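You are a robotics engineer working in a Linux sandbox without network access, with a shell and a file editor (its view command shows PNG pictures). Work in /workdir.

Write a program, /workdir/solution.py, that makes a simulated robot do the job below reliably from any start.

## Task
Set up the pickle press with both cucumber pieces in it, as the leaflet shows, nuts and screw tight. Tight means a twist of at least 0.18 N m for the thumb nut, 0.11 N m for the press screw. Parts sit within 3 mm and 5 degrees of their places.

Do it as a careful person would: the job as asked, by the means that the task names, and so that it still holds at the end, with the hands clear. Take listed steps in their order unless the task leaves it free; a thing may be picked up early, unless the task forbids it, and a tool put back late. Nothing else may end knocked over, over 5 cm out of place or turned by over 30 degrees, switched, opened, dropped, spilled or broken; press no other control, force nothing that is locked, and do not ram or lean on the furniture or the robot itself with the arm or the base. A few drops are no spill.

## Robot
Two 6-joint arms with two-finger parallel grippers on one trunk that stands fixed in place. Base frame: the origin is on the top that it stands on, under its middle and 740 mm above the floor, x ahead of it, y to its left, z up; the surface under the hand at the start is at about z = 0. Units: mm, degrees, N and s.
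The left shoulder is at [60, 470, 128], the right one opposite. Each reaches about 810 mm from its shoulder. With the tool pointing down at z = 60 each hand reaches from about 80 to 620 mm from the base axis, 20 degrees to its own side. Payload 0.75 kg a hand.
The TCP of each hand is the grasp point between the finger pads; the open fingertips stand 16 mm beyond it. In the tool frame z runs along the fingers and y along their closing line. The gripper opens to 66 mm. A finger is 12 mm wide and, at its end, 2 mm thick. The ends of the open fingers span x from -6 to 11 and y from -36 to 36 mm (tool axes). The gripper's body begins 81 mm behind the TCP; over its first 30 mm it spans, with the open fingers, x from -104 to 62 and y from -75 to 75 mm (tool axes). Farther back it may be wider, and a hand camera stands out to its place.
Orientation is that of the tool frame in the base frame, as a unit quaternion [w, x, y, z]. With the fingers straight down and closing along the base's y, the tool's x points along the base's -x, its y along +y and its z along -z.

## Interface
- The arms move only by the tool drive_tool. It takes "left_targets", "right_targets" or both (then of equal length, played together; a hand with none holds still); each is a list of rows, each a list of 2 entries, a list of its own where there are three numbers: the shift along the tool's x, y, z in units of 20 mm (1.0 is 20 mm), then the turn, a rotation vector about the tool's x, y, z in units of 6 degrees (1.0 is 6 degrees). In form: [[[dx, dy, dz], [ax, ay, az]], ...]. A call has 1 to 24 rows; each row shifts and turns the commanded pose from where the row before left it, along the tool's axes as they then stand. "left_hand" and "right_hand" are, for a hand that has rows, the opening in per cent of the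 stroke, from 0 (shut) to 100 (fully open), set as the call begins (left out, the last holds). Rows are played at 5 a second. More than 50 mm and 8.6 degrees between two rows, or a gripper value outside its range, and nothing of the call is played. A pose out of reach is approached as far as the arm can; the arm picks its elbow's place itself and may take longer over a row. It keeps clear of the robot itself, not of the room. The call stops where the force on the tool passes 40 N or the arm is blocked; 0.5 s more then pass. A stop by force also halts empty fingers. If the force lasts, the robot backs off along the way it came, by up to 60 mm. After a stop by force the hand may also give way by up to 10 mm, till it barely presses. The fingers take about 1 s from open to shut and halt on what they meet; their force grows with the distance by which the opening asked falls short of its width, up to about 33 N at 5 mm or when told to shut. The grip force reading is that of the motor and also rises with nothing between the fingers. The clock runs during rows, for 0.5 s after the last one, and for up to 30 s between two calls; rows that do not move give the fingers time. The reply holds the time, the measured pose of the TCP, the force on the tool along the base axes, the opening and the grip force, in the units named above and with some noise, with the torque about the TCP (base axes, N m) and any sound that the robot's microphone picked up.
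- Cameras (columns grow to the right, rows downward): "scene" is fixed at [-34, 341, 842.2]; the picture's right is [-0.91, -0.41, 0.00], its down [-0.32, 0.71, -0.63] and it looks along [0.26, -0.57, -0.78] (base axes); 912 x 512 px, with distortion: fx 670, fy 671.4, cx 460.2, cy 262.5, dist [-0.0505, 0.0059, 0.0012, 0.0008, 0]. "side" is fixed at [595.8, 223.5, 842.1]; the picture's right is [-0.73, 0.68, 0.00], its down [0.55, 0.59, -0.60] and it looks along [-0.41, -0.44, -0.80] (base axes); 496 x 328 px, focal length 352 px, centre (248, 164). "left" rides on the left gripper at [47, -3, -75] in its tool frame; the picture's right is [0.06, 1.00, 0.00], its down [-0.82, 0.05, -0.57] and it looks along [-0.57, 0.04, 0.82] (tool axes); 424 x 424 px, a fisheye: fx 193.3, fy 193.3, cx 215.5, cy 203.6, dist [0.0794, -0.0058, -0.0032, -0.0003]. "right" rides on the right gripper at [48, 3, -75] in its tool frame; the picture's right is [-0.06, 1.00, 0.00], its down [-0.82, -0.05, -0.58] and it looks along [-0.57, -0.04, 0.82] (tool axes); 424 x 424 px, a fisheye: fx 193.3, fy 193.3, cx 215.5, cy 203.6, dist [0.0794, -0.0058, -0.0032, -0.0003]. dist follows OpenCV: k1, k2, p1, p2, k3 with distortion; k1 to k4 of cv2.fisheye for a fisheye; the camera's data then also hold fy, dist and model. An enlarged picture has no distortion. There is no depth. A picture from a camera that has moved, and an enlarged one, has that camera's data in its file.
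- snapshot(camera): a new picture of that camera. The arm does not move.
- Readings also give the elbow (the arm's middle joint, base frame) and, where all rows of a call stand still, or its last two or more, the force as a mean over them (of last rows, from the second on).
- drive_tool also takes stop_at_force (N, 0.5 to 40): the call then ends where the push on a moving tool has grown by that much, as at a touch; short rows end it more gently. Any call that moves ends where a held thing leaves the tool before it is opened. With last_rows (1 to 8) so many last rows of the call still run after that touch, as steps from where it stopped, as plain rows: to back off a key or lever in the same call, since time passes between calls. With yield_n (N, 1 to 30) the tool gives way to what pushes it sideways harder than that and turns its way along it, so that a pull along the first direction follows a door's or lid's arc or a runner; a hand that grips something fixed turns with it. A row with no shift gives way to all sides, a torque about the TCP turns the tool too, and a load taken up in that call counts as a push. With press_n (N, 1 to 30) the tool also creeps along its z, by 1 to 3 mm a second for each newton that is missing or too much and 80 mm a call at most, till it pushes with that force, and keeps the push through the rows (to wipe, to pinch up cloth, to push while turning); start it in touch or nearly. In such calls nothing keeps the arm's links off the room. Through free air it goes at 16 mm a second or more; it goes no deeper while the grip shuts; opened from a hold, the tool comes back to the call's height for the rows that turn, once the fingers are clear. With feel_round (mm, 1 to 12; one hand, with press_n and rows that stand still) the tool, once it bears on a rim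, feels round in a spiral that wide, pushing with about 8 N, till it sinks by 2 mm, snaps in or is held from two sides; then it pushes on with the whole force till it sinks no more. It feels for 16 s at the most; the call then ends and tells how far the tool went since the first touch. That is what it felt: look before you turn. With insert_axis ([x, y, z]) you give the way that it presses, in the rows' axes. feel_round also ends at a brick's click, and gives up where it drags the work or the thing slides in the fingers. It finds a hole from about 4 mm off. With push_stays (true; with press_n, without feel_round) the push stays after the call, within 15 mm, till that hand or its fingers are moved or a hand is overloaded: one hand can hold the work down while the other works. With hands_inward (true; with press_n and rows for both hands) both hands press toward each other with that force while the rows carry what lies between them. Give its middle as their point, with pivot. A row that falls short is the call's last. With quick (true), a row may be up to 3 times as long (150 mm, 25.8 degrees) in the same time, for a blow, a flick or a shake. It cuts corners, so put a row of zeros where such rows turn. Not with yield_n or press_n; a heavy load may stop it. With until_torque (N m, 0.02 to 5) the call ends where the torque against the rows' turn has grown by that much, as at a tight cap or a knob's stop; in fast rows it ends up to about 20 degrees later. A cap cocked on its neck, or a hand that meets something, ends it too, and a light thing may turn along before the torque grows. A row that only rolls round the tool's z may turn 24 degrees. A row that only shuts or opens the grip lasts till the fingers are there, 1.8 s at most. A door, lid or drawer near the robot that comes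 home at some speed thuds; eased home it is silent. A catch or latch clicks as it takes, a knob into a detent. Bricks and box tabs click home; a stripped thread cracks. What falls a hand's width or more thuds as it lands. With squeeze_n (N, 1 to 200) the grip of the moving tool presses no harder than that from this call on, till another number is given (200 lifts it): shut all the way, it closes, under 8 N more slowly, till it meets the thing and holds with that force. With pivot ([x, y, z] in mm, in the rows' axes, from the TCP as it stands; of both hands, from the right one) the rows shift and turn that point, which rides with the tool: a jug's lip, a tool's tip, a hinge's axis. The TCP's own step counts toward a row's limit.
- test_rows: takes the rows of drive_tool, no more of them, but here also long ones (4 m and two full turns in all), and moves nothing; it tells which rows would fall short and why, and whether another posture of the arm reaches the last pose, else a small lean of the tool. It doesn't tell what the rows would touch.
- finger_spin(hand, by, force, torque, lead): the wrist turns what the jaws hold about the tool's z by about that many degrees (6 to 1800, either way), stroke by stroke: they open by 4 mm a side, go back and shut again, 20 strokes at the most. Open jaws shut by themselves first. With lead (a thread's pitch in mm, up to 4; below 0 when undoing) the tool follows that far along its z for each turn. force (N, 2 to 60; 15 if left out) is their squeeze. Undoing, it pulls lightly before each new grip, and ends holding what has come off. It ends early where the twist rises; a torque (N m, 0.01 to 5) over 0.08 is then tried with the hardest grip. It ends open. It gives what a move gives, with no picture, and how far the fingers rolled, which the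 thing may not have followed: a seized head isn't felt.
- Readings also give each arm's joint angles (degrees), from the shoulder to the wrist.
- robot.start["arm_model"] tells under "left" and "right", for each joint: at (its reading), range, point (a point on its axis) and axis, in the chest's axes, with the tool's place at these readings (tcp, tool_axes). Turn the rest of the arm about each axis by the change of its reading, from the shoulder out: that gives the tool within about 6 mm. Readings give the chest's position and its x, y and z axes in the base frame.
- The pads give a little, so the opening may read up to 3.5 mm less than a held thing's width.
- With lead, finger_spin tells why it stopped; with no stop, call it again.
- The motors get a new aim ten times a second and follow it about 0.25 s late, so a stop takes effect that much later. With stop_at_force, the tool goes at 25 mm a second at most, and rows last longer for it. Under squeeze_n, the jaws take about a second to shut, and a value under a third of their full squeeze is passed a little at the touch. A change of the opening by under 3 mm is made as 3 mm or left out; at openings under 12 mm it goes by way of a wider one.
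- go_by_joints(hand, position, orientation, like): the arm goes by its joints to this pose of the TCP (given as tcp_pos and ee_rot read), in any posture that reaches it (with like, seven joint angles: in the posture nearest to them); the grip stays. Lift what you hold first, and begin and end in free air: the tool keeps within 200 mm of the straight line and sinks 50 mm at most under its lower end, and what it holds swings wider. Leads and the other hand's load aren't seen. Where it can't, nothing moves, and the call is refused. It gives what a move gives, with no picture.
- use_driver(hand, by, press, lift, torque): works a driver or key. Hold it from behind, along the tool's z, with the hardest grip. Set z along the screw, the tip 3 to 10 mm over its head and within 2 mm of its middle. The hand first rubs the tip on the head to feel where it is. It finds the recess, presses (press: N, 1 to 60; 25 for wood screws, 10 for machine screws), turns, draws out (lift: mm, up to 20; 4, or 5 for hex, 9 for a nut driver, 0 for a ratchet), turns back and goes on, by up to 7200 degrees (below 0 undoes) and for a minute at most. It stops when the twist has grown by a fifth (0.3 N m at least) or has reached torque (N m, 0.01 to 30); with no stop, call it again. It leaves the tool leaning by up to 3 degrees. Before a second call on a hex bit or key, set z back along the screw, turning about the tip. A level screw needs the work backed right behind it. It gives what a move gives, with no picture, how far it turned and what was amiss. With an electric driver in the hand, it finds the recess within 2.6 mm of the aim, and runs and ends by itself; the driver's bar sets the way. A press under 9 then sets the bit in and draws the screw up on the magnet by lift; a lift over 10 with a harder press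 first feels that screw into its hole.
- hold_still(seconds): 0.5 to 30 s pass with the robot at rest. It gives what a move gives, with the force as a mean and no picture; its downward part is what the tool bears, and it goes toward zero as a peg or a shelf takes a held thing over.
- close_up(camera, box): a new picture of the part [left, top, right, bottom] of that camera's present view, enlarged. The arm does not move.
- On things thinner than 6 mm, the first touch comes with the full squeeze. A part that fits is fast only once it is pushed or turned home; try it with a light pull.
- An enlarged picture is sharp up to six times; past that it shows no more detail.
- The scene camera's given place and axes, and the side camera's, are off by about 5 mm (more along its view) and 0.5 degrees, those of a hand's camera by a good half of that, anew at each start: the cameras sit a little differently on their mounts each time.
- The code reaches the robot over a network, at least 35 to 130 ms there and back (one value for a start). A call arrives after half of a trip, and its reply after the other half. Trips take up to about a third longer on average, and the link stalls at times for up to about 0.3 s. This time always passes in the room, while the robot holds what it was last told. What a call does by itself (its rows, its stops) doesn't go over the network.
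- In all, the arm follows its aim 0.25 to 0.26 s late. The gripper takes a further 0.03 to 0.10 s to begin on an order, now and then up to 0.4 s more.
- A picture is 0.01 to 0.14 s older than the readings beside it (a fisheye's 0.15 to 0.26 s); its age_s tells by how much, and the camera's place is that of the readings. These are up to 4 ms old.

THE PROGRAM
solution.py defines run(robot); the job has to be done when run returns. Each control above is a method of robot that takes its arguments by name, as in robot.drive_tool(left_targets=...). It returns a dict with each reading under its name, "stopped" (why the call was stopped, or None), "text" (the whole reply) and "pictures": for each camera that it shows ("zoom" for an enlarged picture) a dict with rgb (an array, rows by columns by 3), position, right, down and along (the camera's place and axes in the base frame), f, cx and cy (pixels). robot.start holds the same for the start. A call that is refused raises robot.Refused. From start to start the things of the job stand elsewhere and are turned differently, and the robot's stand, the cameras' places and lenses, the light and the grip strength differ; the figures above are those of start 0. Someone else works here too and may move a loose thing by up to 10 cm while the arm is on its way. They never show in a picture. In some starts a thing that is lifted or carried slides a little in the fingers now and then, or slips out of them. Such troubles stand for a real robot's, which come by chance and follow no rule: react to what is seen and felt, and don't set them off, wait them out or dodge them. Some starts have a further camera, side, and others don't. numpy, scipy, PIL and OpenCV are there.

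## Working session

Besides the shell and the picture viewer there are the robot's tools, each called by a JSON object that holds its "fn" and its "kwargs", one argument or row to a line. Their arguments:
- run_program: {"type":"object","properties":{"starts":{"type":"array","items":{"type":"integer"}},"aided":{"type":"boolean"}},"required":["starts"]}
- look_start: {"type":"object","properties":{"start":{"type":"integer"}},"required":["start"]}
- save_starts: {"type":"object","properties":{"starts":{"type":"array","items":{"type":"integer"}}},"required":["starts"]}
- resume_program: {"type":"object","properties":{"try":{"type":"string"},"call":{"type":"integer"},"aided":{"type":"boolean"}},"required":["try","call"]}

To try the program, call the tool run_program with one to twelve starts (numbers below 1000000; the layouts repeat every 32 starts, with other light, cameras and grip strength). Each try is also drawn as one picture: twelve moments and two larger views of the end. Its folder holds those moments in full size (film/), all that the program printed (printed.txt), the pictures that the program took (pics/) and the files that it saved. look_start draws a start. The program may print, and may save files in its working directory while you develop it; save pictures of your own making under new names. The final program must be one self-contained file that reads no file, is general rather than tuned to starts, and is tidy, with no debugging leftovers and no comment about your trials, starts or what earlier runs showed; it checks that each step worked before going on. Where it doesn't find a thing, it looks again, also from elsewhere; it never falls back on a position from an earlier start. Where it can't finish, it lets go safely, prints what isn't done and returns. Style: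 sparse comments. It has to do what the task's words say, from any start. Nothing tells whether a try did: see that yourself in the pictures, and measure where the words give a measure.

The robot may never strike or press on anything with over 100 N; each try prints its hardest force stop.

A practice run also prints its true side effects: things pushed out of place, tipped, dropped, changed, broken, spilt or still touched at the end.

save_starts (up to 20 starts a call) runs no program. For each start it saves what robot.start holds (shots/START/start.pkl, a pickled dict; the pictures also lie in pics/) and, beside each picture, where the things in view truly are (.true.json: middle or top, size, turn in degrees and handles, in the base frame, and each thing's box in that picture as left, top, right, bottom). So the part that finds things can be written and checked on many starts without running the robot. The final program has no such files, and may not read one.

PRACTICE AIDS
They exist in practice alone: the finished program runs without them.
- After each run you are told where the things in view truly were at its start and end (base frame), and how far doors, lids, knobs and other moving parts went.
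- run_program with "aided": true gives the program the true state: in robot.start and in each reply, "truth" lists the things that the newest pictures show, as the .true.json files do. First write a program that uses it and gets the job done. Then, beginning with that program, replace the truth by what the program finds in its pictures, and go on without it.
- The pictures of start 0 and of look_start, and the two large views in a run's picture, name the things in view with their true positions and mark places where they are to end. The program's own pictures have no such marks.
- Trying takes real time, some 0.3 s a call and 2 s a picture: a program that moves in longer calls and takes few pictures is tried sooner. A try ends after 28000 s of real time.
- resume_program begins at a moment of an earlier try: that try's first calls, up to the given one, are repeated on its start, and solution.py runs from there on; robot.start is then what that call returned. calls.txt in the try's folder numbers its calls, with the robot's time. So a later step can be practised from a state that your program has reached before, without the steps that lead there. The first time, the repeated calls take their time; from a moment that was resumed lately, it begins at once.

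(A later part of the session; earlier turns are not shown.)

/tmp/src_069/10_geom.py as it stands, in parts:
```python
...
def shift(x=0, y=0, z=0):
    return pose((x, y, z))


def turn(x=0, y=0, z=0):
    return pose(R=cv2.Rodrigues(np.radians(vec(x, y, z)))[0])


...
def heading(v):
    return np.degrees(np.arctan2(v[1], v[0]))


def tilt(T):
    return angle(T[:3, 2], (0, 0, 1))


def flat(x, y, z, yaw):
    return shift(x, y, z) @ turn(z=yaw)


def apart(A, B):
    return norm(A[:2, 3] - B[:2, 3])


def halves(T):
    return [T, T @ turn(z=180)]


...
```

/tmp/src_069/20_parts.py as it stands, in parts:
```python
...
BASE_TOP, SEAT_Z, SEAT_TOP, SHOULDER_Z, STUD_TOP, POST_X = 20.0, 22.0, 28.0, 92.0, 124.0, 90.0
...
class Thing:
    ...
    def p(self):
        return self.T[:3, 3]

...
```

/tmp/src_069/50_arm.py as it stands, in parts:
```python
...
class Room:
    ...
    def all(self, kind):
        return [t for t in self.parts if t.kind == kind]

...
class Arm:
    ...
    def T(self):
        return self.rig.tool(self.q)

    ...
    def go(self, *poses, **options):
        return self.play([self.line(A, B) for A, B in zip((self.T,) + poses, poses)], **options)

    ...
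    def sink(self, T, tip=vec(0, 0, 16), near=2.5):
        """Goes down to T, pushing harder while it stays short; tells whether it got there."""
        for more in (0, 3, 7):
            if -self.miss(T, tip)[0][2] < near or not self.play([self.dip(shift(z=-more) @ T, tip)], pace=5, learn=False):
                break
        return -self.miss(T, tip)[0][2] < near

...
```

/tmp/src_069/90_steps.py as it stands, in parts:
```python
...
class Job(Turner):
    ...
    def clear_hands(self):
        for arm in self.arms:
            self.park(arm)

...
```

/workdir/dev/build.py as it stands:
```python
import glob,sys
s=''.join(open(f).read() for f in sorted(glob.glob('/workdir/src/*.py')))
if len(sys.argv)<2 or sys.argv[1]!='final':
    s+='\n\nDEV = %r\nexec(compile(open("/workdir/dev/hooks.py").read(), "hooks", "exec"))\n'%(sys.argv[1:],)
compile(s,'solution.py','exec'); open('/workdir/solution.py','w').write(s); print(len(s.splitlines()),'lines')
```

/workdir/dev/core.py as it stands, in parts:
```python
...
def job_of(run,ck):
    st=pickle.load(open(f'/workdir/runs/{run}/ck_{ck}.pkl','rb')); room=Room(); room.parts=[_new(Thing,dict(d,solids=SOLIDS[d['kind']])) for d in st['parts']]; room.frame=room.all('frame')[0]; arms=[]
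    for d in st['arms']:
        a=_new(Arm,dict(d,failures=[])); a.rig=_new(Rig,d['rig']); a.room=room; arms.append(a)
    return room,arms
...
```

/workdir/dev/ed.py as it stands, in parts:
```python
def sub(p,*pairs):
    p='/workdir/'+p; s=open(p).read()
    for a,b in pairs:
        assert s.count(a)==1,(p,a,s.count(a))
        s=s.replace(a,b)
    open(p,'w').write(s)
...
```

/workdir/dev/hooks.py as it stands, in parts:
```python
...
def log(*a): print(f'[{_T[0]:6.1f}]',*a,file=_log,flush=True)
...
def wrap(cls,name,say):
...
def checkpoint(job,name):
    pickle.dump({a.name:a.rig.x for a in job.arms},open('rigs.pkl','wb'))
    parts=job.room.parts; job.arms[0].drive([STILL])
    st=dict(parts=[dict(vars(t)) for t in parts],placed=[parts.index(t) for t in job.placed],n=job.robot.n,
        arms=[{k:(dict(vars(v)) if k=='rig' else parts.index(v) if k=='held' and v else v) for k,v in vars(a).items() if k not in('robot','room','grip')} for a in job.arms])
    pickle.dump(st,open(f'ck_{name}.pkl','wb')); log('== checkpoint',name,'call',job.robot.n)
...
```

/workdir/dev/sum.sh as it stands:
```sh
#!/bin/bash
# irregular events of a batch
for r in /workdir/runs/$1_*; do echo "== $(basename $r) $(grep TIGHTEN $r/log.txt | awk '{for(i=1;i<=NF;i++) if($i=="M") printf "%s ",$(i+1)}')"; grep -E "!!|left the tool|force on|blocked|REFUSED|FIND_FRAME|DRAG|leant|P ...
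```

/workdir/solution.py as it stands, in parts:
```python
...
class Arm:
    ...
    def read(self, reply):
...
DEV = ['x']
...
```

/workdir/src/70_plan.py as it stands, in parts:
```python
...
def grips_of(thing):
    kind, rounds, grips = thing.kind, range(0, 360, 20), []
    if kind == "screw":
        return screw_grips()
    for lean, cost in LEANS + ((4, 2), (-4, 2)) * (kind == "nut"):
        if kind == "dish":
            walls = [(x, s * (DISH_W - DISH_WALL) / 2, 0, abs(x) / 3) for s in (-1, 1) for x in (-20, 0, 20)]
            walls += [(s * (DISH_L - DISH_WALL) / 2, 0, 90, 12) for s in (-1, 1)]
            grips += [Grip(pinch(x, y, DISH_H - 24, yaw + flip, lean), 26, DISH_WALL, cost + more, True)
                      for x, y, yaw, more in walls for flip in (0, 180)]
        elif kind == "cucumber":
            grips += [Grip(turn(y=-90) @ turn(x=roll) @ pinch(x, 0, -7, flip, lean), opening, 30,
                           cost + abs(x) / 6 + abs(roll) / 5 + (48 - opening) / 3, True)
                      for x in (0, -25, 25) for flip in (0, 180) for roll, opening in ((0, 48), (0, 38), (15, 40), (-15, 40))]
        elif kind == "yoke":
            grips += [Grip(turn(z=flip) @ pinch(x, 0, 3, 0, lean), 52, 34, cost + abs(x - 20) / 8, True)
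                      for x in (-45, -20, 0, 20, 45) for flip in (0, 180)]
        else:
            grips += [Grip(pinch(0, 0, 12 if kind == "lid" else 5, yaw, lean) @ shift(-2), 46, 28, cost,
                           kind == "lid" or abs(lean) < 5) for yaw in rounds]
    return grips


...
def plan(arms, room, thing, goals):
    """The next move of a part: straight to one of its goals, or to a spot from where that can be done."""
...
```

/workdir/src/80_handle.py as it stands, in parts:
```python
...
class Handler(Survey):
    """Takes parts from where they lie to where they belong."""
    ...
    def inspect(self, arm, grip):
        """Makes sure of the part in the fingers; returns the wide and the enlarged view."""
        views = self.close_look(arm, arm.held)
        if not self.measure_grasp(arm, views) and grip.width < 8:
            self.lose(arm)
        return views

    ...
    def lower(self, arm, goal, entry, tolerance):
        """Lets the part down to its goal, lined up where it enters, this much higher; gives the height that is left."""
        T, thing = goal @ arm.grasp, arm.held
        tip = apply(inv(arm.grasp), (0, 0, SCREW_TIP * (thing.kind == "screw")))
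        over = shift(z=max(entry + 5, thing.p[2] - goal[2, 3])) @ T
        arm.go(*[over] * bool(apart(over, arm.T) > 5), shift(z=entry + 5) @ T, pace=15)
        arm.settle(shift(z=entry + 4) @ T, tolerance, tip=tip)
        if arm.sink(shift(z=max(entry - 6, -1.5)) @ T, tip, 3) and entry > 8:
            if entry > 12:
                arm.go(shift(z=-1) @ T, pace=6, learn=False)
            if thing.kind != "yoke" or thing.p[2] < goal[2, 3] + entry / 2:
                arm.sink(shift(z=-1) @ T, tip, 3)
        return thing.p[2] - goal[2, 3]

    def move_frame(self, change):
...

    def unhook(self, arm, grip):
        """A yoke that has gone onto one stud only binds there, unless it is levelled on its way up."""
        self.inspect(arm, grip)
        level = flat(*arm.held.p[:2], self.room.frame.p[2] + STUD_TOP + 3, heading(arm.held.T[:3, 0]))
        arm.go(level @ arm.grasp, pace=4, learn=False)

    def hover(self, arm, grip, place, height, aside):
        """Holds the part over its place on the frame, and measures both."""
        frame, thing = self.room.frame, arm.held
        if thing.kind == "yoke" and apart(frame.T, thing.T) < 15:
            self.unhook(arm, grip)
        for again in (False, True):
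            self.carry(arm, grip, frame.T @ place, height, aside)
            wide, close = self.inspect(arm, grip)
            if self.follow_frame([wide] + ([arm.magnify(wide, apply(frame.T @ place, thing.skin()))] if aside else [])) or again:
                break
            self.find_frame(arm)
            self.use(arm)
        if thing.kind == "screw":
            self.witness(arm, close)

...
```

```bash
cd /workdir && PYTHONPATH=dev python3 - <<'E'
from ed import sub
sub('src/70_plan.py',('52, 34, cost + abs(x - 20) / 8, True)','52, 34, 3 * cost + abs(x - 20) / 8, True)'))
sub('src/80_handle.py',
('''    def unhook(self, arm, grip):
        """A yoke that has gone onto one stud only binds there, unless it is levelled on its way up."""
        self.inspect(arm, grip)
        level = flat(*arm.held.p[:2], self.room.frame.p[2] + STUD_TOP + 3, heading(arm.held.T[:3, 0]))
        arm.go(level @ arm.grasp, pace=4, learn=False)

''',''),
('''        if thing.kind == "yoke" and apart(frame.T, thing.T) < 15:
            self.unhook(arm, grip)
''',''),
('''        if arm.sink(shift(z=max(entry - 6, -1.5)) @ T, tip, 3) and entry > 8:
            if entry > 12:
                arm.go(shift(z=-1) @ T, pace=6, learn=False)
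            if thing.kind != "yoke" or thing.p[2] < goal[2, 3] + entry / 2:
                arm.sink(shift(z=-1) @ T, tip, 3)
        return thing.p[2] - goal[2, 3]
''','''        entered = arm.sink(shift(z=max(entry - 6, -1.5)) @ T, tip, 3)
        if entered and entry > 8 and (thing.kind != "yoke" or self.on_both_studs(arm, shift(z=entry) @ T, tip)):
            if entry > 12:
                arm.go(shift(z=-1) @ T, pace=6, learn=False)
            arm.sink(shift(z=-1) @ T, tip, 3)
        return thing.p[2] - goal[2, 3]

    def on_both_studs(self, arm, T, tip):
        """Eases the yoke on below T until both ends show to follow; on one stud alone it slopes, and would soon bind."""
        yoke = arm.held
        for depth in (6, 8.5, 11):
            if not arm.sink(shift(z=-depth) @ T, tip, 3):
                break
            self.inspect(arm, arm.grip)
            rise = POST_X * abs(yoke.T[2, 0])
            if yoke.p[2] + rise < self.room.frame.p[2] + STUD_TOP - 3.5:
                return True
            if rise > 4:
                break
        return False
'''))
E
cat > /tmp/t2.py <<'E'
import sys,os; sys.path.insert(0,'/workdir/dev')
from core import *
seen={}
for d in sorted(glob.glob('/workdir/runs/0[4567]*_start*'),reverse=True):
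    run=os.path.basename(d); lay=int(run.split('start')[1])%32
    if lay not in seen and os.path.exists(d+'/ck_lay_lid.pkl'): seen[lay]=run
for lay in sorted(seen):
    room,arms=job_of(seen[lay],'lay_lid'); room.home=room.frame.p; t=room.all('yoke')[0]
    m=plan(arms,room,t,halves(room.frame.T@shift(z=SHOULDER_Z)))
    if m.cost>3: print(lay,seen[lay],f'{m.arm.name[0]} fin={int(m.final)} c{m.cost:5.1f} lean{180-tilt(t.T@m.grip.G):3.0f} x{(m.grip.G@shift(z=16))[0,3]:4.0f}',t.p,m.goal[:3,3])
print(len(seen))
E
python3 /tmp/t2.py
```

```text
9 070_start73 l fin=0 c 20.4 lean  0 x  20 [180.73 173.57  -0.24] [255. 100.   0.]
15 051_start143 r fin=1 c 16.2 lean  0 x  20 [244.22 -48.8   -0.35] [342.52 -63.14  91.82]
16 051_start144 r fin=1 c 10.0 lean  0 x  20 [ 243.33 -135.02   -0.11] [ 345.92 -119.79   91.76]
31 066_start191 r fin=1 c  8.7 lean  0 x -45 [101.8  -32.1   -0.25] [ 399.36 -114.98   92.18]
32
```

```bash
cd /workdir && cat > dev/x.py <<'E'
import random
rnd = random.Random(int(abs(sum(robot.start['left_tcp_pos']) * 977 + robot.start['pictures']['left']['rgb'].sum())))
_lower, count = Handler.lower, [0]
def lower(s, arm, goal, entry, tol, _lower=_lower, count=count, rnd=rnd):
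    if arm.held.kind == 'yoke' and entry > 20 and count[0] < 2:
        count[0] += 1
        sgn, by = rnd.choice((1, 1, -1)), rnd.choice((-1, 1)) * rnd.uniform(0.7, 1.2)
        log('INJECT', sgn, by)
        goal = goal @ shift(sgn * 90) @ turn(z=by) @ shift(-sgn * 90)
    return _lower(s, arm, goal, entry, tol)
Handler.lower = lower
wrap(Handler, 'on_both_studs', lambda r, s, arm, *a: f'  BOTH {r} z {arm.held.p[2] - 124:.1f} slope {np.degrees(arm.held.T[2, 0]):.1f}')
for name in STEPS:
    getattr(job, name)(); checkpoint(job, name)
job.clear_hands()
E
python3 dev/build.py x
```

```text
2099 lines
```

{"fn": "run_program", "kwargs": {
  "starts": [73,95,79,80,67,70,72,75,83,85,89,92]
}}

```text
start 73: the program ran to its end; ended at 857 s after 526 calls; force stops 0; side effects: none; picture: runs/071_start73/film.png
truly, at the start (base frame, mm): enamel dish middle [368.0, 42.0, 25.0], turned 5.0 degrees; cucumber piece middle [184.0, -177.0, 15.0], turned -28.0 degrees; cucumber piece middle [175.0, 9.0, 21.0], turned -82.0 degrees; drop lid middle [396.0, -464.0, 15.0], turned -34.0 degrees; yoke bar middle [177.0, 172.0, 8.0], turned -1.0 degrees; thumb nut middle [231.0, -278.0, 8.0], turned 147.0 degrees; thumb nut middle [122.0, -315.0, 8.0], turned -8.0 degrees; press screw middle [239.0, -438.0, 21.0], turned 15.0 degrees; press frame middle [345.0, -170.0, 62.0], turned -90.0 degrees; new cartridge middle [285.0, 250.0, 38.0], turned 90.0 degrees; screw stand middle [250.0, -348.0, 11.0], turned -90.0 degrees; bamboo board middle [144.0, 4.0, 5.0], turned -82.0 degrees; leaflet middle [563.0, -172.0, 133.0], turned -89.0 degrees; lock knob middle [305.0, 420.0, 159.0], turned -90.0 degrees; sealing collar middle [305.0, 420.0, 116.0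], turned -90.0 degrees; filter housing middle [305.0, 420.0, 87.0], turned 90.0 degrees
truly, at the end (base frame, mm): enamel dish middle [334.0, -167.0, 47.0], turned 88.0 degrees; cucumber piece middle [358.0, -166.0, 41.0], turned -93.0 degrees; cucumber piece middle [310.0, -166.0, 41.0], turned -92.0 degrees; drop lid middle [334.0, -167.0, 71.0], turned 88.0 degrees; yoke bar middle [335.0, -167.0, 100.0], turned 88.0 degrees; thumb nut middle [337.0, -78.0, 116.0], turned 90.0 degrees; thumb nut middle [332.0, -258.0, 116.0], turned -55.0 degrees; press screw middle [335.0, -167.0, 117.0], turned -160.0 degrees; lock knob middle [305.0, 420.0, 159.0], turned -90.0 degrees; filter housing middle [305.0, 420.0, 87.0], turned 90.0 degrees; stained cartridge middle [305.0, 420.0, 70.0], turned 90.0 degrees; screw stand middle [250.0, -348.0, 11.0], turned -90.0 degrees; new cartridge middle [285.0, 250.0, 38.0], turned 90.0 degrees; leaflet middle [564.0, 450.0, 133.0], turned -90.0 degrees; press frame middle [334.0, -168.0, 62.0], turned -92.0 degrees; steel tray middle [285.0, 610.0, 14.0], turned -90.0 degrees

start 95: the program ran to its end; ended at 744 s after 468 calls; force stops 0; side effects: none; picture: runs/071_start95/film.png
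truly, at the start (base frame, mm): enamel dish middle [444.0, 149.0, 25.0], turned -85.0 degrees; cucumber piece middle [264.0, 93.0, 21.0], turned -91.0 degrees; cucumber piece middle [219.0, -137.0, 15.0], turned 112.0 degrees; drop lid middle [154.0, -318.0, 15.0], turned -79.0 degrees; yoke bar middle [97.0, -35.0, 8.0], turned -89.0 degrees; thumb nut middle [314.0, -408.0, 8.0], turned -14.0 degrees; thumb nut middle [381.0, -525.0, 8.0], turned 115.0 degrees; press screw middle [433.0, -416.0, 21.0], turned -39.0 degrees; lock knob middle [355.0, 470.0, 159.0], turned -90.0 degrees; sealing collar middle [355.0, 470.0, 116.0], turned -90.0 degrees; filter housing middle [355.0, 470.0, 87.0], turned 90.0 degrees; stained cartridge middle [355.0, 470.0, 70.0], turned 90.0 degrees; leaflet middle [614.0, 500.0, 133.0], turned -90.0 degrees; new cartridge middle [335.0, 300.0, 38.0], turned 90.0 degrees; steel tray middle [335.0, 660.0, 14.0], turned -90.0 degrees; screw stand middle [300.0, -298.0, 11.0], turned -90.0 degrees
truly, at the end (base frame, mm): enamel dish middle [392.0, -123.0, 47.0], turned -90.0 degrees; cucumber piece middle [370.0, -127.0, 41.0], turned -91.0 degrees; cucumber piece middle [416.0, -123.0, 41.0], turned 90.0 degrees; drop lid middle [392.0, -123.0, 71.0], turned -90.0 degrees; yoke bar middle [392.0, -124.0, 100.0], turned -89.0 degrees; thumb nut middle [393.0, -214.0, 116.0], turned -28.0 degrees; thumb nut middle [391.0, -34.0, 116.0], turned 170.0 degrees; press screw middle [392.0, -124.0, 117.0], turned -164.0 degrees; lock knob middle [355.0, 470.0, 159.0], turned -90.0 degrees; filter housing middle [355.0, 470.0, 87.0], turned 90.0 degrees; stained cartridge middle [355.0, 470.0, 70.0], turned 90.0 degrees; new cartridge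 middle [335.0, 300.0, 38.0], turned 90.0 degrees; screw stand middle [300.0, -298.0, 11.0], turned -90.0 degrees; leaflet middle [614.0, 500.0, 133.0], turned -90.0 degrees; press frame middle [392.0, -124.0, 62.0], turned -89.0 degrees; bamboo board middle [296.0, 92.0, 5.0], turned -91.0 degrees

start 79: the program ran to its end; ended at 896 s after 534 calls; force stops 0; side effects: none; picture: runs/071_start79/film.png
truly, at the start (base frame, mm): enamel dish middle [389.0, 186.0, 25.0], turned -94.0 degrees; cucumber piece middle [107.0, 119.0, 15.0], turned -88.0 degrees; cucumber piece middle [317.0, 166.0, 15.0], turned -78.0 degrees; drop lid middle [365.0, -263.0, 15.0], turned -87.0 degrees; yoke bar middle [245.0, -52.0, 8.0], turned -90.0 degrees; thumb nut middle [168.0, -66.0, 8.0], turned -74.0 degrees; thumb nut middle [99.0, -282.0, 8.0], turned 149.0 degrees; press screw middle [339.0, -407.0, 21.0], turned 142.0 degrees; bamboo board middle [225.0, 137.0, 5.0], turned -72.0 degrees; screw stand middle [250.0, -248.0, 11.0], turned -90.0 degrees; press frame middle [345.0, -70.0, 62.0], turned -90.0 degrees; new cartridge middle [285.0, 350.0, 38.0], turned 90.0 degrees; leaflet middle [567.0, -19.0, 133.0], turned -89.0 degrees; lock knob middle [305.0, 520.0, 159.0], turned -90.0 degrees; sealing collar middle [305.0, 520.0, 116.0], turned -90.0 degrees; filter housing middle [305.0, 520.0, 87.0], turned 90.0 degrees
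truly, at the end (base frame, mm): enamel dish middle [346.0, -68.0, 47.0], turned -94.0 degrees; cucumber piece middle [368.0, -72.0, 41.0], turned -94.0 degrees; cucumber piece middle [327.0, -71.0, 41.0], turned -94.0 degrees; drop lid middle [347.0, -68.0, 71.0], turned -94.0 degrees; yoke bar middle [346.0, -68.0, 100.0], turned -93.0 degrees; thumb nut middle [351.0, 21.0, 116.0], turned -80.0 degrees; thumb nut middle [340.0, -159.0, 116.0], turned 86.0 degrees; press screw middle [346.0, -68.0, 117.0], turned -170.0 degrees; lock knob middle [305.0, 520.0, 159.0], turned -90.0 degrees; filter housing middle [305.0, 520.0, 87.0], turned 90.0 degrees; new cartridge middle [285.0, 350.0, 38.0], turned 90.0 degrees; stained cartridge middle [305.0, 520.0, 70.0], turned 90.0 degrees; screw stand middle [250.0, -248.0, 11.0], turned -90.0 degrees; leaflet middle [564.0, 550.0, 133.0], turned -90.0 degrees; bamboo board middle [225.0, 137.0, 5.0], turned -72.0 degrees; press frame middle [346.0, -69.0, 62.0], turned -94.0 degrees

start 80: the program ran to its end; ended at 852 s after 502 calls; force stops 0; side effects: none; picture: runs/071_start80/film.png
truly, at the start (base frame, mm): enamel dish middle [371.0, 94.0, 25.0], turned -100.0 degrees; cucumber piece middle [150.0, 34.0, 15.0], turned -177.0 degrees; cucumber piece middle [87.0, 261.0, 15.0], turned -174.0 degrees; drop lid middle [380.0, -459.0, 15.0], turned 46.0 degrees; yoke bar middle [241.0, -135.0, 8.0], turned -87.0 degrees; thumb nut middle [278.0, -452.0, 8.0], turned -131.0 degrees; thumb nut middle [149.0, -90.0, 8.0], turned -112.0 degrees; press screw middle [354.0, -332.0, 21.0], turned -13.0 degrees; press frame middle [345.0, -120.0, 62.0], turned -90.0 degrees; leaflet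 middle [564.0, -119.0, 133.0], turned -90.0 degrees; bamboo board middle [199.0, 132.0, 5.0], turned -81.0 degrees; screw stand middle [250.0, -298.0, 11.0], turned -90.0 degrees; new cartridge middle [285.0, 300.0, 38.0], turned 90.0 degrees; lock knob middle [305.0, 470.0, 159.0], turned -90.0 degrees; filter housing middle [305.0, 470.0, 87.0], turned 90.0 degrees; stained cartridge middle [305.0, 470.0, 70.0], turned 90.0 degrees
truly, at the end (base frame, mm): enamel dish middle [336.0, -119.0, 47.0], turned -88.0 degrees; cucumber piece middle [359.0, -111.0, 41.0], turned -88.0 degrees; cucumber piece middle [312.0, -118.0, 41.0], turned -88.0 degrees; drop lid middle [336.0, -118.0, 71.0], turned 92.0 degrees; yoke bar middle [337.0, -118.0, 100.0], turned -88.0 degrees; thumb nut middle [341.0, -209.0, 116.0], turned -114.0 degrees; thumb nut middle [334.0, -29.0, 116.0], turned 162.0 degrees; press screw middle [337.0, -118.0, 117.0], turned 179.0 degrees; lock knob middle [305.0, 470.0, 159.0], turned -90.0 degrees; filter housing middle [305.0, 470.0, 87.0], turned 90.0 degrees; stained cartridge middle [305.0, 470.0, 70.0], turned 90.0 degrees; new cartridge middle [285.0, 300.0, 38.0], turned 90.0 degrees; screw stand middle [250.0, -298.0, 11.0], turned -90.0 degrees; leaflet middle [564.0, 500.0, 133.0], turned -90.0 degrees; press frame middle [337.0, -119.0, 62.0], turned -88.0 degrees; steel tray middle [285.0, 660.0, 14.0], turned -90.0 degrees

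start 67: the program ran to its end; ended at 883 s after 513 calls; force stops 0; side effects: none; picture: runs/071_start67/film.png
truly, at the start (base frame, mm): enamel dish middle [447.0, 219.0, 25.0], turned 10.0 degrees; cucumber piece middle [245.0, 263.0, 15.0], turned -2.0 degrees; cucumber piece middle [350.0, 109.0, 15.0], turned 171.0 degrees; drop lid middle [298.0, -360.0, 15.0], turned 17.0 degrees; yoke bar middle [235.0, -72.0, 8.0], turned -90.0 degrees; thumb nut middle [133.0, -34.0, 8.0], turned 127.0 degrees; thumb nut middle [103.0, -342.0, 8.0], turned 59.0 degrees; press screw middle [128.0, -222.0, 21.0], turned 118.0 degrees; press frame middle [345.0, -70.0, 62.0], turned -90.0 degrees; screw stand middle [250.0, -248.0, 11.0], turned -90.0 degrees; bamboo board middle [225.0, 145.0, 5.0], turned -90.0 degrees; leaflet middle [552.0, -112.0, 133.0], turned -90.0 degrees; new cartridge middle [285.0, 350.0, 38.0], turned 90.0 degrees; lock knob middle [305.0, 520.0, 159.0], turned -90.0 degrees
truly, at the end (base frame, mm): enamel dish middle [346.0, -67.0, 47.0], turned -89.0 degrees; cucumber piece middle [325.0, -66.0, 41.0], turned -89.0 degrees; cucumber piece middle [369.0, -62.0, 41.0], turned 91.0 degrees; drop lid middle [346.0, -67.0, 71.0], turned 92.0 degrees; yoke bar middle [346.0, -67.0, 100.0], turned -89.0 degrees; thumb nut middle [349.0, -158.0, 116.0], turned -3.0 degrees; thumb nut middle [344.0, 22.0, 116.0], turned 101.0 degrees; press screw middle [346.0, -67.0, 117.0], turned -165.0 degrees; lock knob middle [305.0, 520.0, 159.0], turned -90.0 degrees; filter housing middle [305.0, 520.0, 87.0], turned 90.0 degrees; stained cartridge middle [305.0, 520.0, 70.0], turned 90.0 degrees; new cartridge middle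 [285.0, 350.0, 38.0], turned 90.0 degrees; screw stand middle [250.0, -248.0, 11.0], turned -90.0 degrees; leaflet middle [564.0, 550.0, 133.0], turned -90.0 degrees; bamboo board middle [225.0, 145.0, 5.0], turned -90.0 degrees; leaflet middle [552.0, -112.0, 133.0], turned -90.0 degrees

start 70: the program ran to its end; ended at 894 s after 516 calls; force stops 0; side effects: none; picture: runs/071_start70/film.png
truly, at the start (base frame, mm): enamel dish middle [426.0, 114.0, 25.0], turned -89.0 degrees; cucumber piece middle [201.0, 192.0, 19.0], turned 96.0 degrees; cucumber piece middle [119.0, 44.0, 15.0], turned -121.0 degrees; drop lid middle [244.0, -466.0, 15.0], turned -161.0 degrees; yoke bar middle [224.0, -151.0, 8.0], turned -90.0 degrees; thumb nut middle [161.0, -117.0, 8.0], turned 104.0 degrees; thumb nut middle [149.0, -205.0, 8.0], turned 44.0 degrees; press screw middle [82.0, -301.0, 21.0], turned 115.0 degrees; bamboo board middle [256.0, 103.0, 5.0], turned -96.0 degrees; press frame middle [345.0, -120.0, 62.0], turned -90.0 degrees; screw stand middle [250.0, -298.0, 11.0], turned -90.0 degrees; leaflet middle [547.0, -192.0, 133.0], turned -95.0 degrees; new cartridge middle [285.0, 300.0, 38.0], turned 90.0 degrees; lock knob middle [305.0, 470.0, 159.0], turned -90.0 degrees
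truly, at the end (base frame, mm): enamel dish middle [331.0, -121.0, 47.0], turned -87.0 degrees; cucumber piece middle [311.0, -123.0, 41.0], turned 93.0 degrees; cucumber piece middle [355.0, -118.0, 41.0], turned -87.0 degrees; drop lid middle [331.0, -121.0, 71.0], turned -85.0 degrees; yoke bar middle [332.0, -123.0, 100.0], turned -86.0 degrees; thumb nut middle [327.0, -32.0, 116.0], turned 91.0 degrees; thumb nut middle [337.0, -212.0, 116.0], turned 66.0 degrees; press screw middle [332.0, -123.0, 117.0], turned -153.0 degrees; lock knob middle [305.0, 470.0, 159.0], turned -90.0 degrees; filter housing middle [305.0, 470.0, 87.0], turned 90.0 degrees; stained cartridge middle [305.0, 470.0, 70.0], turned 90.0 degrees; new cartridge middle [285.0, 300.0, 38.0], turned 90.0 degrees; screw stand middle [250.0, -298.0, 11.0], turned -90.0 degrees; leaflet middle [564.0, 500.0, 133.0], turned -90.0 degrees; leaflet middle [547.0, -192.0, 133.0], turned -95.0 degrees; press frame middle [332.0, -122.0, 62.0], turned -87.0 degrees

start 72: the program ran to its end; ended at 803 s after 505 calls; force stops 0; side effects: none; picture: runs/071_start72/film.png
truly, at the start (base frame, mm): enamel dish middle [368.0, 158.0, 25.0], turned -91.0 degrees; cucumber piece middle [146.0, -24.0, 15.0], turned -86.0 degrees; cucumber piece middle [120.0, 158.0, 21.0], turned 94.0 degrees; drop lid middle [428.0, -347.0, 15.0], turned -34.0 degrees; yoke bar middle [97.0, -253.0, 8.0], turned 75.0 degrees; thumb nut middle [329.0, -390.0, 8.0], turned -5.0 degrees; thumb nut middle [204.0, -138.0, 8.0], turned 122.0 degrees; press screw middle [228.0, -25.0, 21.0], turned -110.0 degrees; press frame middle [345.0, -70.0, 62.0], turned -90.0 degrees; leaflet middle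 [555.0, -53.0, 133.0], turned -90.0 degrees; screw stand middle [250.0, -248.0, 11.0], turned -90.0 degrees; bamboo board middle [124.0, 114.0, 5.0], turned -82.0 degrees; new cartridge middle [285.0, 350.0, 38.0], turned 90.0 degrees; lock knob middle [305.0, 520.0, 159.0], turned -90.0 degrees
truly, at the end (base frame, mm): enamel dish middle [346.0, -66.0, 47.0], turned -91.0 degrees; cucumber piece middle [369.0, -67.0, 41.0], turned -91.0 degrees; cucumber piece middle [324.0, -65.0, 41.0], turned 89.0 degrees; drop lid middle [346.0, -66.0, 71.0], turned 89.0 degrees; yoke bar middle [348.0, -66.0, 100.0], turned 89.0 degrees; thumb nut middle [345.0, -155.0, 116.0], turned 32.0 degrees; thumb nut middle [348.0, 25.0, 116.0], turned 102.0 degrees; press screw middle [348.0, -66.0, 117.0], turned -82.0 degrees; lock knob middle [305.0, 520.0, 159.0], turned -90.0 degrees; filter housing middle [305.0, 520.0, 87.0], turned 90.0 degrees; new cartridge middle [285.0, 350.0, 38.0], turned 90.0 degrees; screw stand middle [250.0, -248.0, 11.0], turned -90.0 degrees; leaflet middle [563.0, 550.0, 133.0], turned -90.0 degrees; steel tray middle [285.0, 710.0, 14.0], turned -90.0 degrees; press frame middle [347.0, -65.0, 62.0], turned -91.0 degrees; bamboo board middle [124.0, 114.0, 5.0], turned -82.0 degrees

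start 75: the program ran to its end; ended at 939 s after 563 calls; force stops 0; side effects: none; picture: runs/071_start75/film.png
truly, at the start (base frame, mm): enamel dish middle [425.0, 82.0, 25.0], turned 32.0 degrees; cucumber piece middle [182.0, 195.0, 15.0], turned -25.0 degrees; cucumber piece middle [170.0, -117.0, 15.0], turned -89.0 degrees; drop lid middle [413.0, -368.0, 15.0], turned 155.0 degrees; yoke bar middle [137.0, -241.0, 8.0], turned -163.0 degrees; thumb nut middle [203.0, -351.0, 8.0], turned -143.0 degrees; thumb nut middle [480.0, -472.0, 8.0], turned -111.0 degrees; press screw middle [272.0, -124.0, 21.0], turned 42.0 degrees; lock knob middle [355.0, 420.0, 159.0], turned -90.0 degrees; filter housing middle [355.0, 420.0, 87.0], turned 90.0 degrees; stained cartridge middle [355.0, 420.0, 70.0], turned 90.0 degrees; leaflet middle [614.0, 450.0, 133.0], turned -90.0 degrees; steel tray middle [335.0, 610.0, 14.0], turned -90.0 degrees; new cartridge middle [335.0, 250.0, 38.0], turned 90.0 degrees; screw stand middle [300.0, -348.0, 11.0], turned -90.0 degrees; press frame middle [395.0, -170.0, 62.0], turned -90.0 degrees
truly, at the end (base frame, mm): enamel dish middle [389.0, -168.0, 47.0], turned 93.0 degrees; cucumber piece middle [413.0, -164.0, 41.0], turned -87.0 degrees; cucumber piece middle [366.0, -167.0, 41.0], turned -87.0 degrees; drop lid middle [389.0, -167.0, 71.0], turned -86.0 degrees; yoke bar middle [388.0, -168.0, 100.0], turned -86.0 degrees; thumb nut middle [384.0, -79.0, 116.0], turned -178.0 degrees; thumb nut middle [394.0, -258.0, 116.0], turned -164.0 degrees; press screw middle [388.0, -168.0, 117.0], turned -172.0 degrees; lock knob middle [355.0, 420.0, 159.0], turned -90.0 degrees; filter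 housing middle [355.0, 420.0, 87.0], turned 90.0 degrees; stained cartridge middle [355.0, 420.0, 70.0], turned 90.0 degrees; screw stand middle [300.0, -348.0, 11.0], turned -90.0 degrees; new cartridge middle [335.0, 250.0, 38.0], turned 90.0 degrees; steel tray middle [335.0, 610.0, 14.0], turned -90.0 degrees; press frame middle [389.0, -169.0, 62.0], turned -87.0 degrees; leaflet middle [614.0, 450.0, 133.0], turned -90.0 degrees

start 83: the program ran to its end; ended at 864 s after 513 calls; force stops 0; side effects: none; picture: runs/071_start83/film.png
truly, at the start (base frame, mm): enamel dish middle [425.0, 179.0, 25.0], turned -28.0 degrees; cucumber piece middle [145.0, -124.0, 15.0], turned 110.0 degrees; cucumber piece middle [105.0, 152.0, 21.0], turned 119.0 degrees; drop lid middle [385.0, -280.0, 15.0], turned 96.0 degrees; yoke bar middle [229.0, -59.0, 8.0], turned -99.0 degrees; thumb nut middle [131.0, -331.0, 8.0], turned -131.0 degrees; thumb nut middle [259.0, -361.0, 8.0], turned 80.0 degrees; press screw middle [228.0, -273.0, 16.0], turned 178.0 degrees; press frame middle [345.0, -70.0, 62.0], turned -90.0 degrees; screw stand middle [287.0, -246.0, 11.0], turned -63.0 degrees; leaflet middle [563.0, -120.0, 133.0], turned -88.0 degrees; bamboo board middle [149.0, 138.0, 5.0], turned -58.0 degrees; new cartridge middle [285.0, 350.0, 38.0], turned 90.0 degrees; lock knob middle [305.0, 520.0, 159.0], turned -90.0 degrees; sealing collar middle [305.0, 520.0, 116.0], turned -90.0 degrees; filter housing middle [305.0, 520.0, 87.0], turned 90.0 degrees
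truly, at the end (base frame, mm): enamel dish middle [343.0, -69.0, 47.0], turned -91.0 degrees; cucumber piece middle [368.0, -65.0, 41.0], turned 89.0 degrees; cucumber piece middle [321.0, -68.0, 41.0], turned -91.0 degrees; drop lid middle [344.0, -71.0, 71.0], turned 89.0 degrees; yoke bar middle [343.0, -69.0, 100.0], turned -91.0 degrees; thumb nut middle [344.0, 20.0, 116.0], turned 114.0 degrees; thumb nut middle [342.0, -160.0, 116.0], turned 57.0 degrees; press screw middle [343.0, -69.0, 117.0], turned -84.0 degrees; filter housing middle [305.0, 520.0, 87.0], turned 90.0 degrees; stained cartridge middle [305.0, 520.0, 70.0], turned 90.0 degrees; new cartridge middle [285.0, 350.0, 38.0], turned 90.0 degrees; screw stand middle [287.0, -246.0, 11.0], turned -63.0 degrees; leaflet middle [564.0, 550.0, 133.0], turned -90.0 degrees; bamboo board middle [149.0, 138.0, 4.0], turned -58.0 degrees; leaflet middle [563.0, -120.0, 133.0], turned -88.0 degrees; press frame middle [343.0, -70.0, 62.0], turned -91.0 degrees

start 85: the program ran to its end; ended at 874 s after 535 calls; force stops 0; side effects: none; picture: runs/071_start85/film.png
truly, at the start (base frame, mm): enamel dish middle [352.0, 137.0, 25.0], turned -89.0 degrees; cucumber piece middle [74.0, 211.0, 15.0], turned -80.0 degrees; cucumber piece middle [256.0, 180.0, 21.0], turned 88.0 degrees; drop lid middle [317.0, -397.0, 15.0], turned 78.0 degrees; yoke bar middle [135.0, -47.0, 8.0], turned 87.0 degrees; thumb nut middle [94.0, -290.0, 8.0], turned -1.0 degrees; thumb nut middle [231.0, -405.0, 8.0], turned 73.0 degrees; press screw middle [111.0, -203.0, 21.0], turned 172.0 degrees; press frame middle [345.0, -70.0, 62.0], turned -90.0 degrees; screw stand middle [250.0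, -248.0, 11.0], turned -90.0 degrees; leaflet middle [548.0, -14.0, 133.0], turned -84.0 degrees; bamboo board middle [226.0, 143.0, 5.0], turned -89.0 degrees; new cartridge middle [285.0, 350.0, 38.0], turned 90.0 degrees
truly, at the end (base frame, mm): enamel dish middle [344.0, -69.0, 47.0], turned -92.0 degrees; cucumber piece middle [368.0, -58.0, 41.0], turned -92.0 degrees; cucumber piece middle [320.0, -66.0, 41.0], turned 88.0 degrees; drop lid middle [345.0, -69.0, 71.0], turned 88.0 degrees; yoke bar middle [346.0, -69.0, 100.0], turned 89.0 degrees; thumb nut middle [343.0, -160.0, 116.0], turned -17.0 degrees; thumb nut middle [347.0, 20.0, 116.0], turned 5.0 degrees; press screw middle [346.0, -69.0, 117.0], turned 176.0 degrees; lock knob middle [305.0, 520.0, 159.0], turned -90.0 degrees; filter housing middle [305.0, 520.0, 87.0], turned 90.0 degrees; stained cartridge middle [305.0, 520.0, 70.0], turned 90.0 degrees; new cartridge middle [285.0, 350.0, 38.0], turned 90.0 degrees; screw stand middle [250.0, -248.0, 11.0], turned -90.0 degrees; leaflet middle [564.0, 550.0, 133.0], turned -90.0 degrees; bamboo board middle [226.0, 143.0, 5.0], turned -89.0 degrees; press frame middle [345.0, -70.0, 62.0], turned -91.0 degrees

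start 89: the program ran to its end; ended at 789 s after 493 calls; force stops 0; side effects: none; picture: runs/071_start89/film.png
truly, at the start (base frame, mm): enamel dish middle [354.0, 156.0, 25.0], turned 80.0 degrees; cucumber piece middle [108.0, 209.0, 15.0], turned -46.0 degrees; cucumber piece middle [223.0, 79.0, 21.0], turned -87.0 degrees; drop lid middle [373.0, -272.0, 15.0], turned -65.0 degrees; yoke bar middle [140.0, -90.0, 8.0], turned 55.0 degrees; thumb nut middle [100.0, -242.0, 8.0], turned 67.0 degrees; thumb nut middle [349.0, -390.0, 8.0], turned 30.0 degrees; press screw middle [168.0, -323.0, 21.0], turned -66.0 degrees; press frame middle [345.0, -70.0, 62.0], turned -90.0 degrees; screw stand middle [250.0, -248.0, 11.0], turned -90.0 degrees; bamboo board middle [192.0, 78.0, 5.0], turned -87.0 degrees; leaflet middle [571.0, -91.0, 133.0], turned -90.0 degrees; new cartridge middle [285.0, 350.0, 38.0], turned 90.0 degrees
truly, at the end (base frame, mm): enamel dish middle [347.0, -71.0, 47.0], turned 86.0 degrees; cucumber piece middle [371.0, -70.0, 41.0], turned -94.0 degrees; cucumber piece middle [324.0, -72.0, 41.0], turned -93.0 degrees; drop lid middle [348.0, -71.0, 71.0], turned -94.0 degrees; yoke bar middle [348.0, -70.0, 100.0], turned 87.0 degrees; thumb nut middle [354.0, 19.0, 116.0], turned 106.0 degrees; thumb nut middle [342.0, -161.0, 116.0], turned 62.0 degrees; press screw middle [348.0, -70.0, 117.0], turned -171.0 degrees; lock knob middle [305.0, 520.0, 159.0], turned -90.0 degrees; filter housing middle [305.0, 520.0, 87.0], turned 90.0 degrees; new cartridge middle [285.0, 350.0, 38.0], turned 90.0 degrees; stained cartridge middle [305.0, 520.0, 70.0], turned 90.0 degrees; screw stand middle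 [250.0, -248.0, 11.0], turned -90.0 degrees; leaflet middle [564.0, 550.0, 133.0], turned -90.0 degrees; press frame middle [348.0, -71.0, 62.0], turned -94.0 degrees; steel tray middle [285.0, 710.0, 14.0], turned -90.0 degrees

start 92: the program ran to its end; ended at 916 s after 527 calls; force stops 0; side effects: none; picture: runs/071_start92/film.png
truly, at the start (base frame, mm): enamel dish middle [371.0, 115.0, 25.0], turned -1.0 degrees; cucumber piece middle [94.0, 202.0, 15.0], turned 37.0 degrees; cucumber piece middle [321.0, 231.0, 15.0], turned 151.0 degrees; drop lid middle [39.0, -233.0, 15.0], turned -7.0 degrees; yoke bar middle [117.0, -29.0, 8.0], turned -97.0 degrees; thumb nut middle [456.0, -357.0, 8.0], turned -65.0 degrees; thumb nut middle [187.0, -110.0, 8.0], turned 108.0 degrees; press screw middle [355.0, -265.0, 21.0], turned -41.0 degrees; press frame middle [345.0, -70.0, 62.0], turned -90.0 degrees; screw stand middle [250.0, -248.0, 11.0], turned -90.0 degrees; new cartridge middle [285.0, 350.0, 38.0], turned 90.0 degrees; bamboo board middle [225.0, 145.0, 5.0], turned -90.0 degrees; leaflet middle [568.0, -72.0, 133.0], turned -91.0 degrees; sealing collar middle [305.0, 520.0, 116.0], turned -90.0 degrees; filter housing middle [305.0, 520.0, 87.0], turned 90.0 degrees; stained cartridge middle [305.0, 520.0, 70.0], turned 90.0 degrees
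truly, at the end (base frame, mm): enamel dish middle [346.0, -72.0, 47.0], turned 89.0 degrees; cucumber piece middle [322.0, -69.0, 41.0], turned -91.0 degrees; drop lid middle [346.0, -73.0, 71.0], turned -91.0 degrees; yoke bar middle [345.0, -73.0, 100.0], turned -91.0 degrees; thumb nut middle [348.0, 17.0, 116.0], turned 42.0 degrees; thumb nut middle [344.0, -163.0, 116.0], turned 16.0 degrees; press screw middle [345.0, -73.0, 117.0], turned -151.0 degrees; new cartridge middle [285.0, 350.0, 38.0], turned 90.0 degrees; screw stand middle [250.0, -248.0, 11.0], turned -90.0 degrees; leaflet middle [564.0, 550.0, 133.0], turned -90.0 degrees; bamboo board middle [225.0, 145.0, 5.0], turned -90.0 degrees; press frame middle [346.0, -73.0, 62.0], turned -91.0 degrees
```

```bash
cd /workdir; for f in runs/071_*; do echo "$f: $(grep -h 'INJECT\|BOTH' $f/log.txt | cut -c10- | sed 's/INJECT.*/I/; s/ *BOTH//' | tr '\n' ';')"; done; bash dev/sum.sh 071 | cut -c1-200 | head -60
```

```text
runs/071_start67: I;I; False z -5.3 slope 4.1; True z -4.7 slope -0.4;
runs/071_start70: I; True z -5.0 slope 1.4;
runs/071_start72: I; False z -6.3 slope -3.4;I; False z -4.3 slope 3.0; True z -6.0 slope -0.7;
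runs/071_start73: I; False z -8.1 slope -4.1;I; True z -7.4 slope -0.7;
runs/071_start75: I; False z -6.1 slope 2.7;I; False z -8.0 slope 4.0; True z -8.5 slope -0.9;
runs/071_start79: I; False z -4.1 slope -3.2;I; True z -5.2 slope -0.4;
runs/071_start80: I; False z -5.3 slope -3.3;I; False z -4.0 slope 2.7; True z -10.0 slope -1.5;
runs/071_start83: I; False z -5.4 slope 3.5;I; False z -4.9 slope -3.4; True z -6.4 slope -0.6;
runs/071_start85: I; False z -4.9 slope 3.6;I; False z -5.7 slope -3.3; True z -9.1 slope -0.8;
runs/071_start89: I; True z -7.5 slope -1.4;
runs/071_start92: I;I; False z -4.2 slope 3.1; True z -4.9 slope -0.3;
runs/071_start95: I; True z -7.4 slope -1.3;
== 071_start67 0.34 0.37 0.51 
[ 386.0]   spot #217 True nut [ 100.59 -115.11   -0.  ] h-1.2 t0.0 s0.92/147
[ 386.0] !! pick Retry  1466
[ 543.8]   spot #311 False board [220.53 142.87  -0.69] h90.3 t0.1 s0.93/380
[ 747.8]   FIND_FRAME #429 frame [343.2  -69.29  -0.  ] h91.6 t0.1 s0.83/165
== 071_start70 0.35 0.38 0.55 
[ 545.2]   spot #312 True nut [ 196.8  -294.55    0.  ] h-2.4 t0.0 s0.94/150
[ 545.2] !! pick Retry  1466
[ 757.8]   FIND_FRAME #435 frame [ 330.5  -123.66   -0.6 ] h92.7 t0.3 s0.77/137
== 071_start72 0.32 0.37 0.38 
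[ 207.2] STOPPED drive_tool stopped in row 6 (right hand): the held thing left the tool; the commanded pose is now the measured on
[ 213.0]   spot #112 True cucumber [120.01 133.83  26.87] h95.4 t96.4 s0.94/189
[ 690.2]   FIND_FRAME #430 frame [344.79 -69.26   0.14] h88.8 t0.2 s0.86/160
== 071_start73 0.35 0.42 0.36 
== 071_start75 0.36 0.37 0.42 
[ 411.9] !! pick Retry  1499
[ 418.3]   spot #246 True nut [ 233.53 -251.02    0.01] h0.0 t0.0 s1.00/80
[ 418.3] !! pick Retry  1466
[ 786.4]   FIND_FRAME #468 frame [ 392.29 -164.16   -1.83] h92.7 t0.2 s0.95/136
== 071_start79 0.31 0.34 0.48 
[ 697.1]   FIND_FRAME #411 frame [343.84 -64.41   0.05] h87.7 t0.3 s0.98/183
[ 731.6]   FIND_FRAME #427 frame [343.97 -63.94  -1.01] h87.6 t0.2 s0.92/155
== 071_start80 0.37 0.36 0.63 
== 071_start83 0.4 0.3 0.36 
[ 503.6] STOPPED drive_tool stopped in row 8 (right hand): the held thing left the tool; the commanded pose is now the measured on
[ 509.6]   spot #306 True nut [ 146.65 -310.94   13.  ] h-5.3 t90.0 s1.00/80
[ 747.7]   FIND_FRAME #443 frame [337.51 -72.74   0.19] h88.8 t0.4 s0.82/159
== 071_start85 0.37 0.35 0.34 
[ 742.0]   FIND_FRAME #450 frame [346.43 -65.76  -0.77] h89.3 t0.1 s0.86/160
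== 071_start89 0.33 0.32 0.45 
[ 660.9]   FIND_FRAME #410 frame [352.83 -66.45  -0.67] h86.7 t0.3 s0.88/155
== 071_start92 0.39 0.36 0.49 
[ 177.7]   spot #80 True cucumber [369.57 164.93  17.51] h118.0 t88.3 s0.86/912
[ 177.7] !! pick Retry  1466
[ 228.7]   FIND_FRAME #108 frame [346.07 -71.68   0.36] h89.9 t0.2 s0.80/185
[ 249.2] !! pick Retry  1486
[ 771.8]   FIND_FRAME #440 frame [347.34 -74.5   -0.29] h88.3 t0.1 s0.81/157
[ 817.0]   FIND_FRAME #464 frame [347.31 -74.46  -0.66] h88.4 t0.1 s1.00/186
== 071_start95 0.31 0.32 0.5 
```

```bash
cd /workdir && cp -r src /tmp/src_071 && python3 dev/build.py final && cat > dev/tidy.py <<'E'
import ast,re,collections
s=open('/workdir/solution.py').read(); t=ast.parse(s)
print('long',[(i+1,len(l)) for i,l in enumerate(s.splitlines()) if len(l)>130])
words=collections.Counter(re.findall(r'[A-Za-z_]\w*',s)); names=set()
for n in ast.walk(t):
    if isinstance(n,(ast.FunctionDef,ast.ClassDef)): names.add(n.name)
    if isinstance(n,ast.Name) and isinstance(n.ctx,ast.Store): names.add(n.id)
    if isinstance(n,ast.alias): names.add(n.asname or n.name)
    if isinstance(n,ast.Attribute) and isinstance(n.ctx,ast.Store): names.add(n.attr)
print('once',[n for n in names if words[n]<2])
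for f in ast.walk(t):
    if isinstance(f,ast.FunctionDef):
        loads={n.id for n in ast.walk(f) if isinstance(n,ast.Name) and isinstance(n.ctx,ast.Load)}
        st={n.id for n in ast.walk(f) if isinstance(n,ast.Name) and isinstance(n.ctx,ast.Store)}|{a.arg for a in f.args.args}
        un=st-loads-{'_','self'}
        if un: print('unused',f.name,un)
print('io',re.findall(r'open\(|pickle|truth|DEV|imwrite|print\(',s))
E
python3 dev/tidy.py; head -22 solution.py
```

```text
2095 lines
long []
once ['run']
unused edges {'origin'}
io ['pickle', 'print(', 'print(', 'print(', 'pickle']
"""Assembles the pickle press: dish, cucumbers, lid, yoke, thumb nuts, press screw.

Poses are 4 x 4 matrices in the base frame; lengths are in mm, angles in degrees.
"""
import contextlib
import itertools
from collections import namedtuple
from functools import lru_cache

import cv2
import numpy as np
from scipy.spatial.transform import Rotation

norm, inv = np.linalg.norm, np.linalg.inv


class Failed(Exception):
    """A step cannot be carried on."""


class Retry(Exception):
    """The part is not where it was thought to be; its step begins again."""
```

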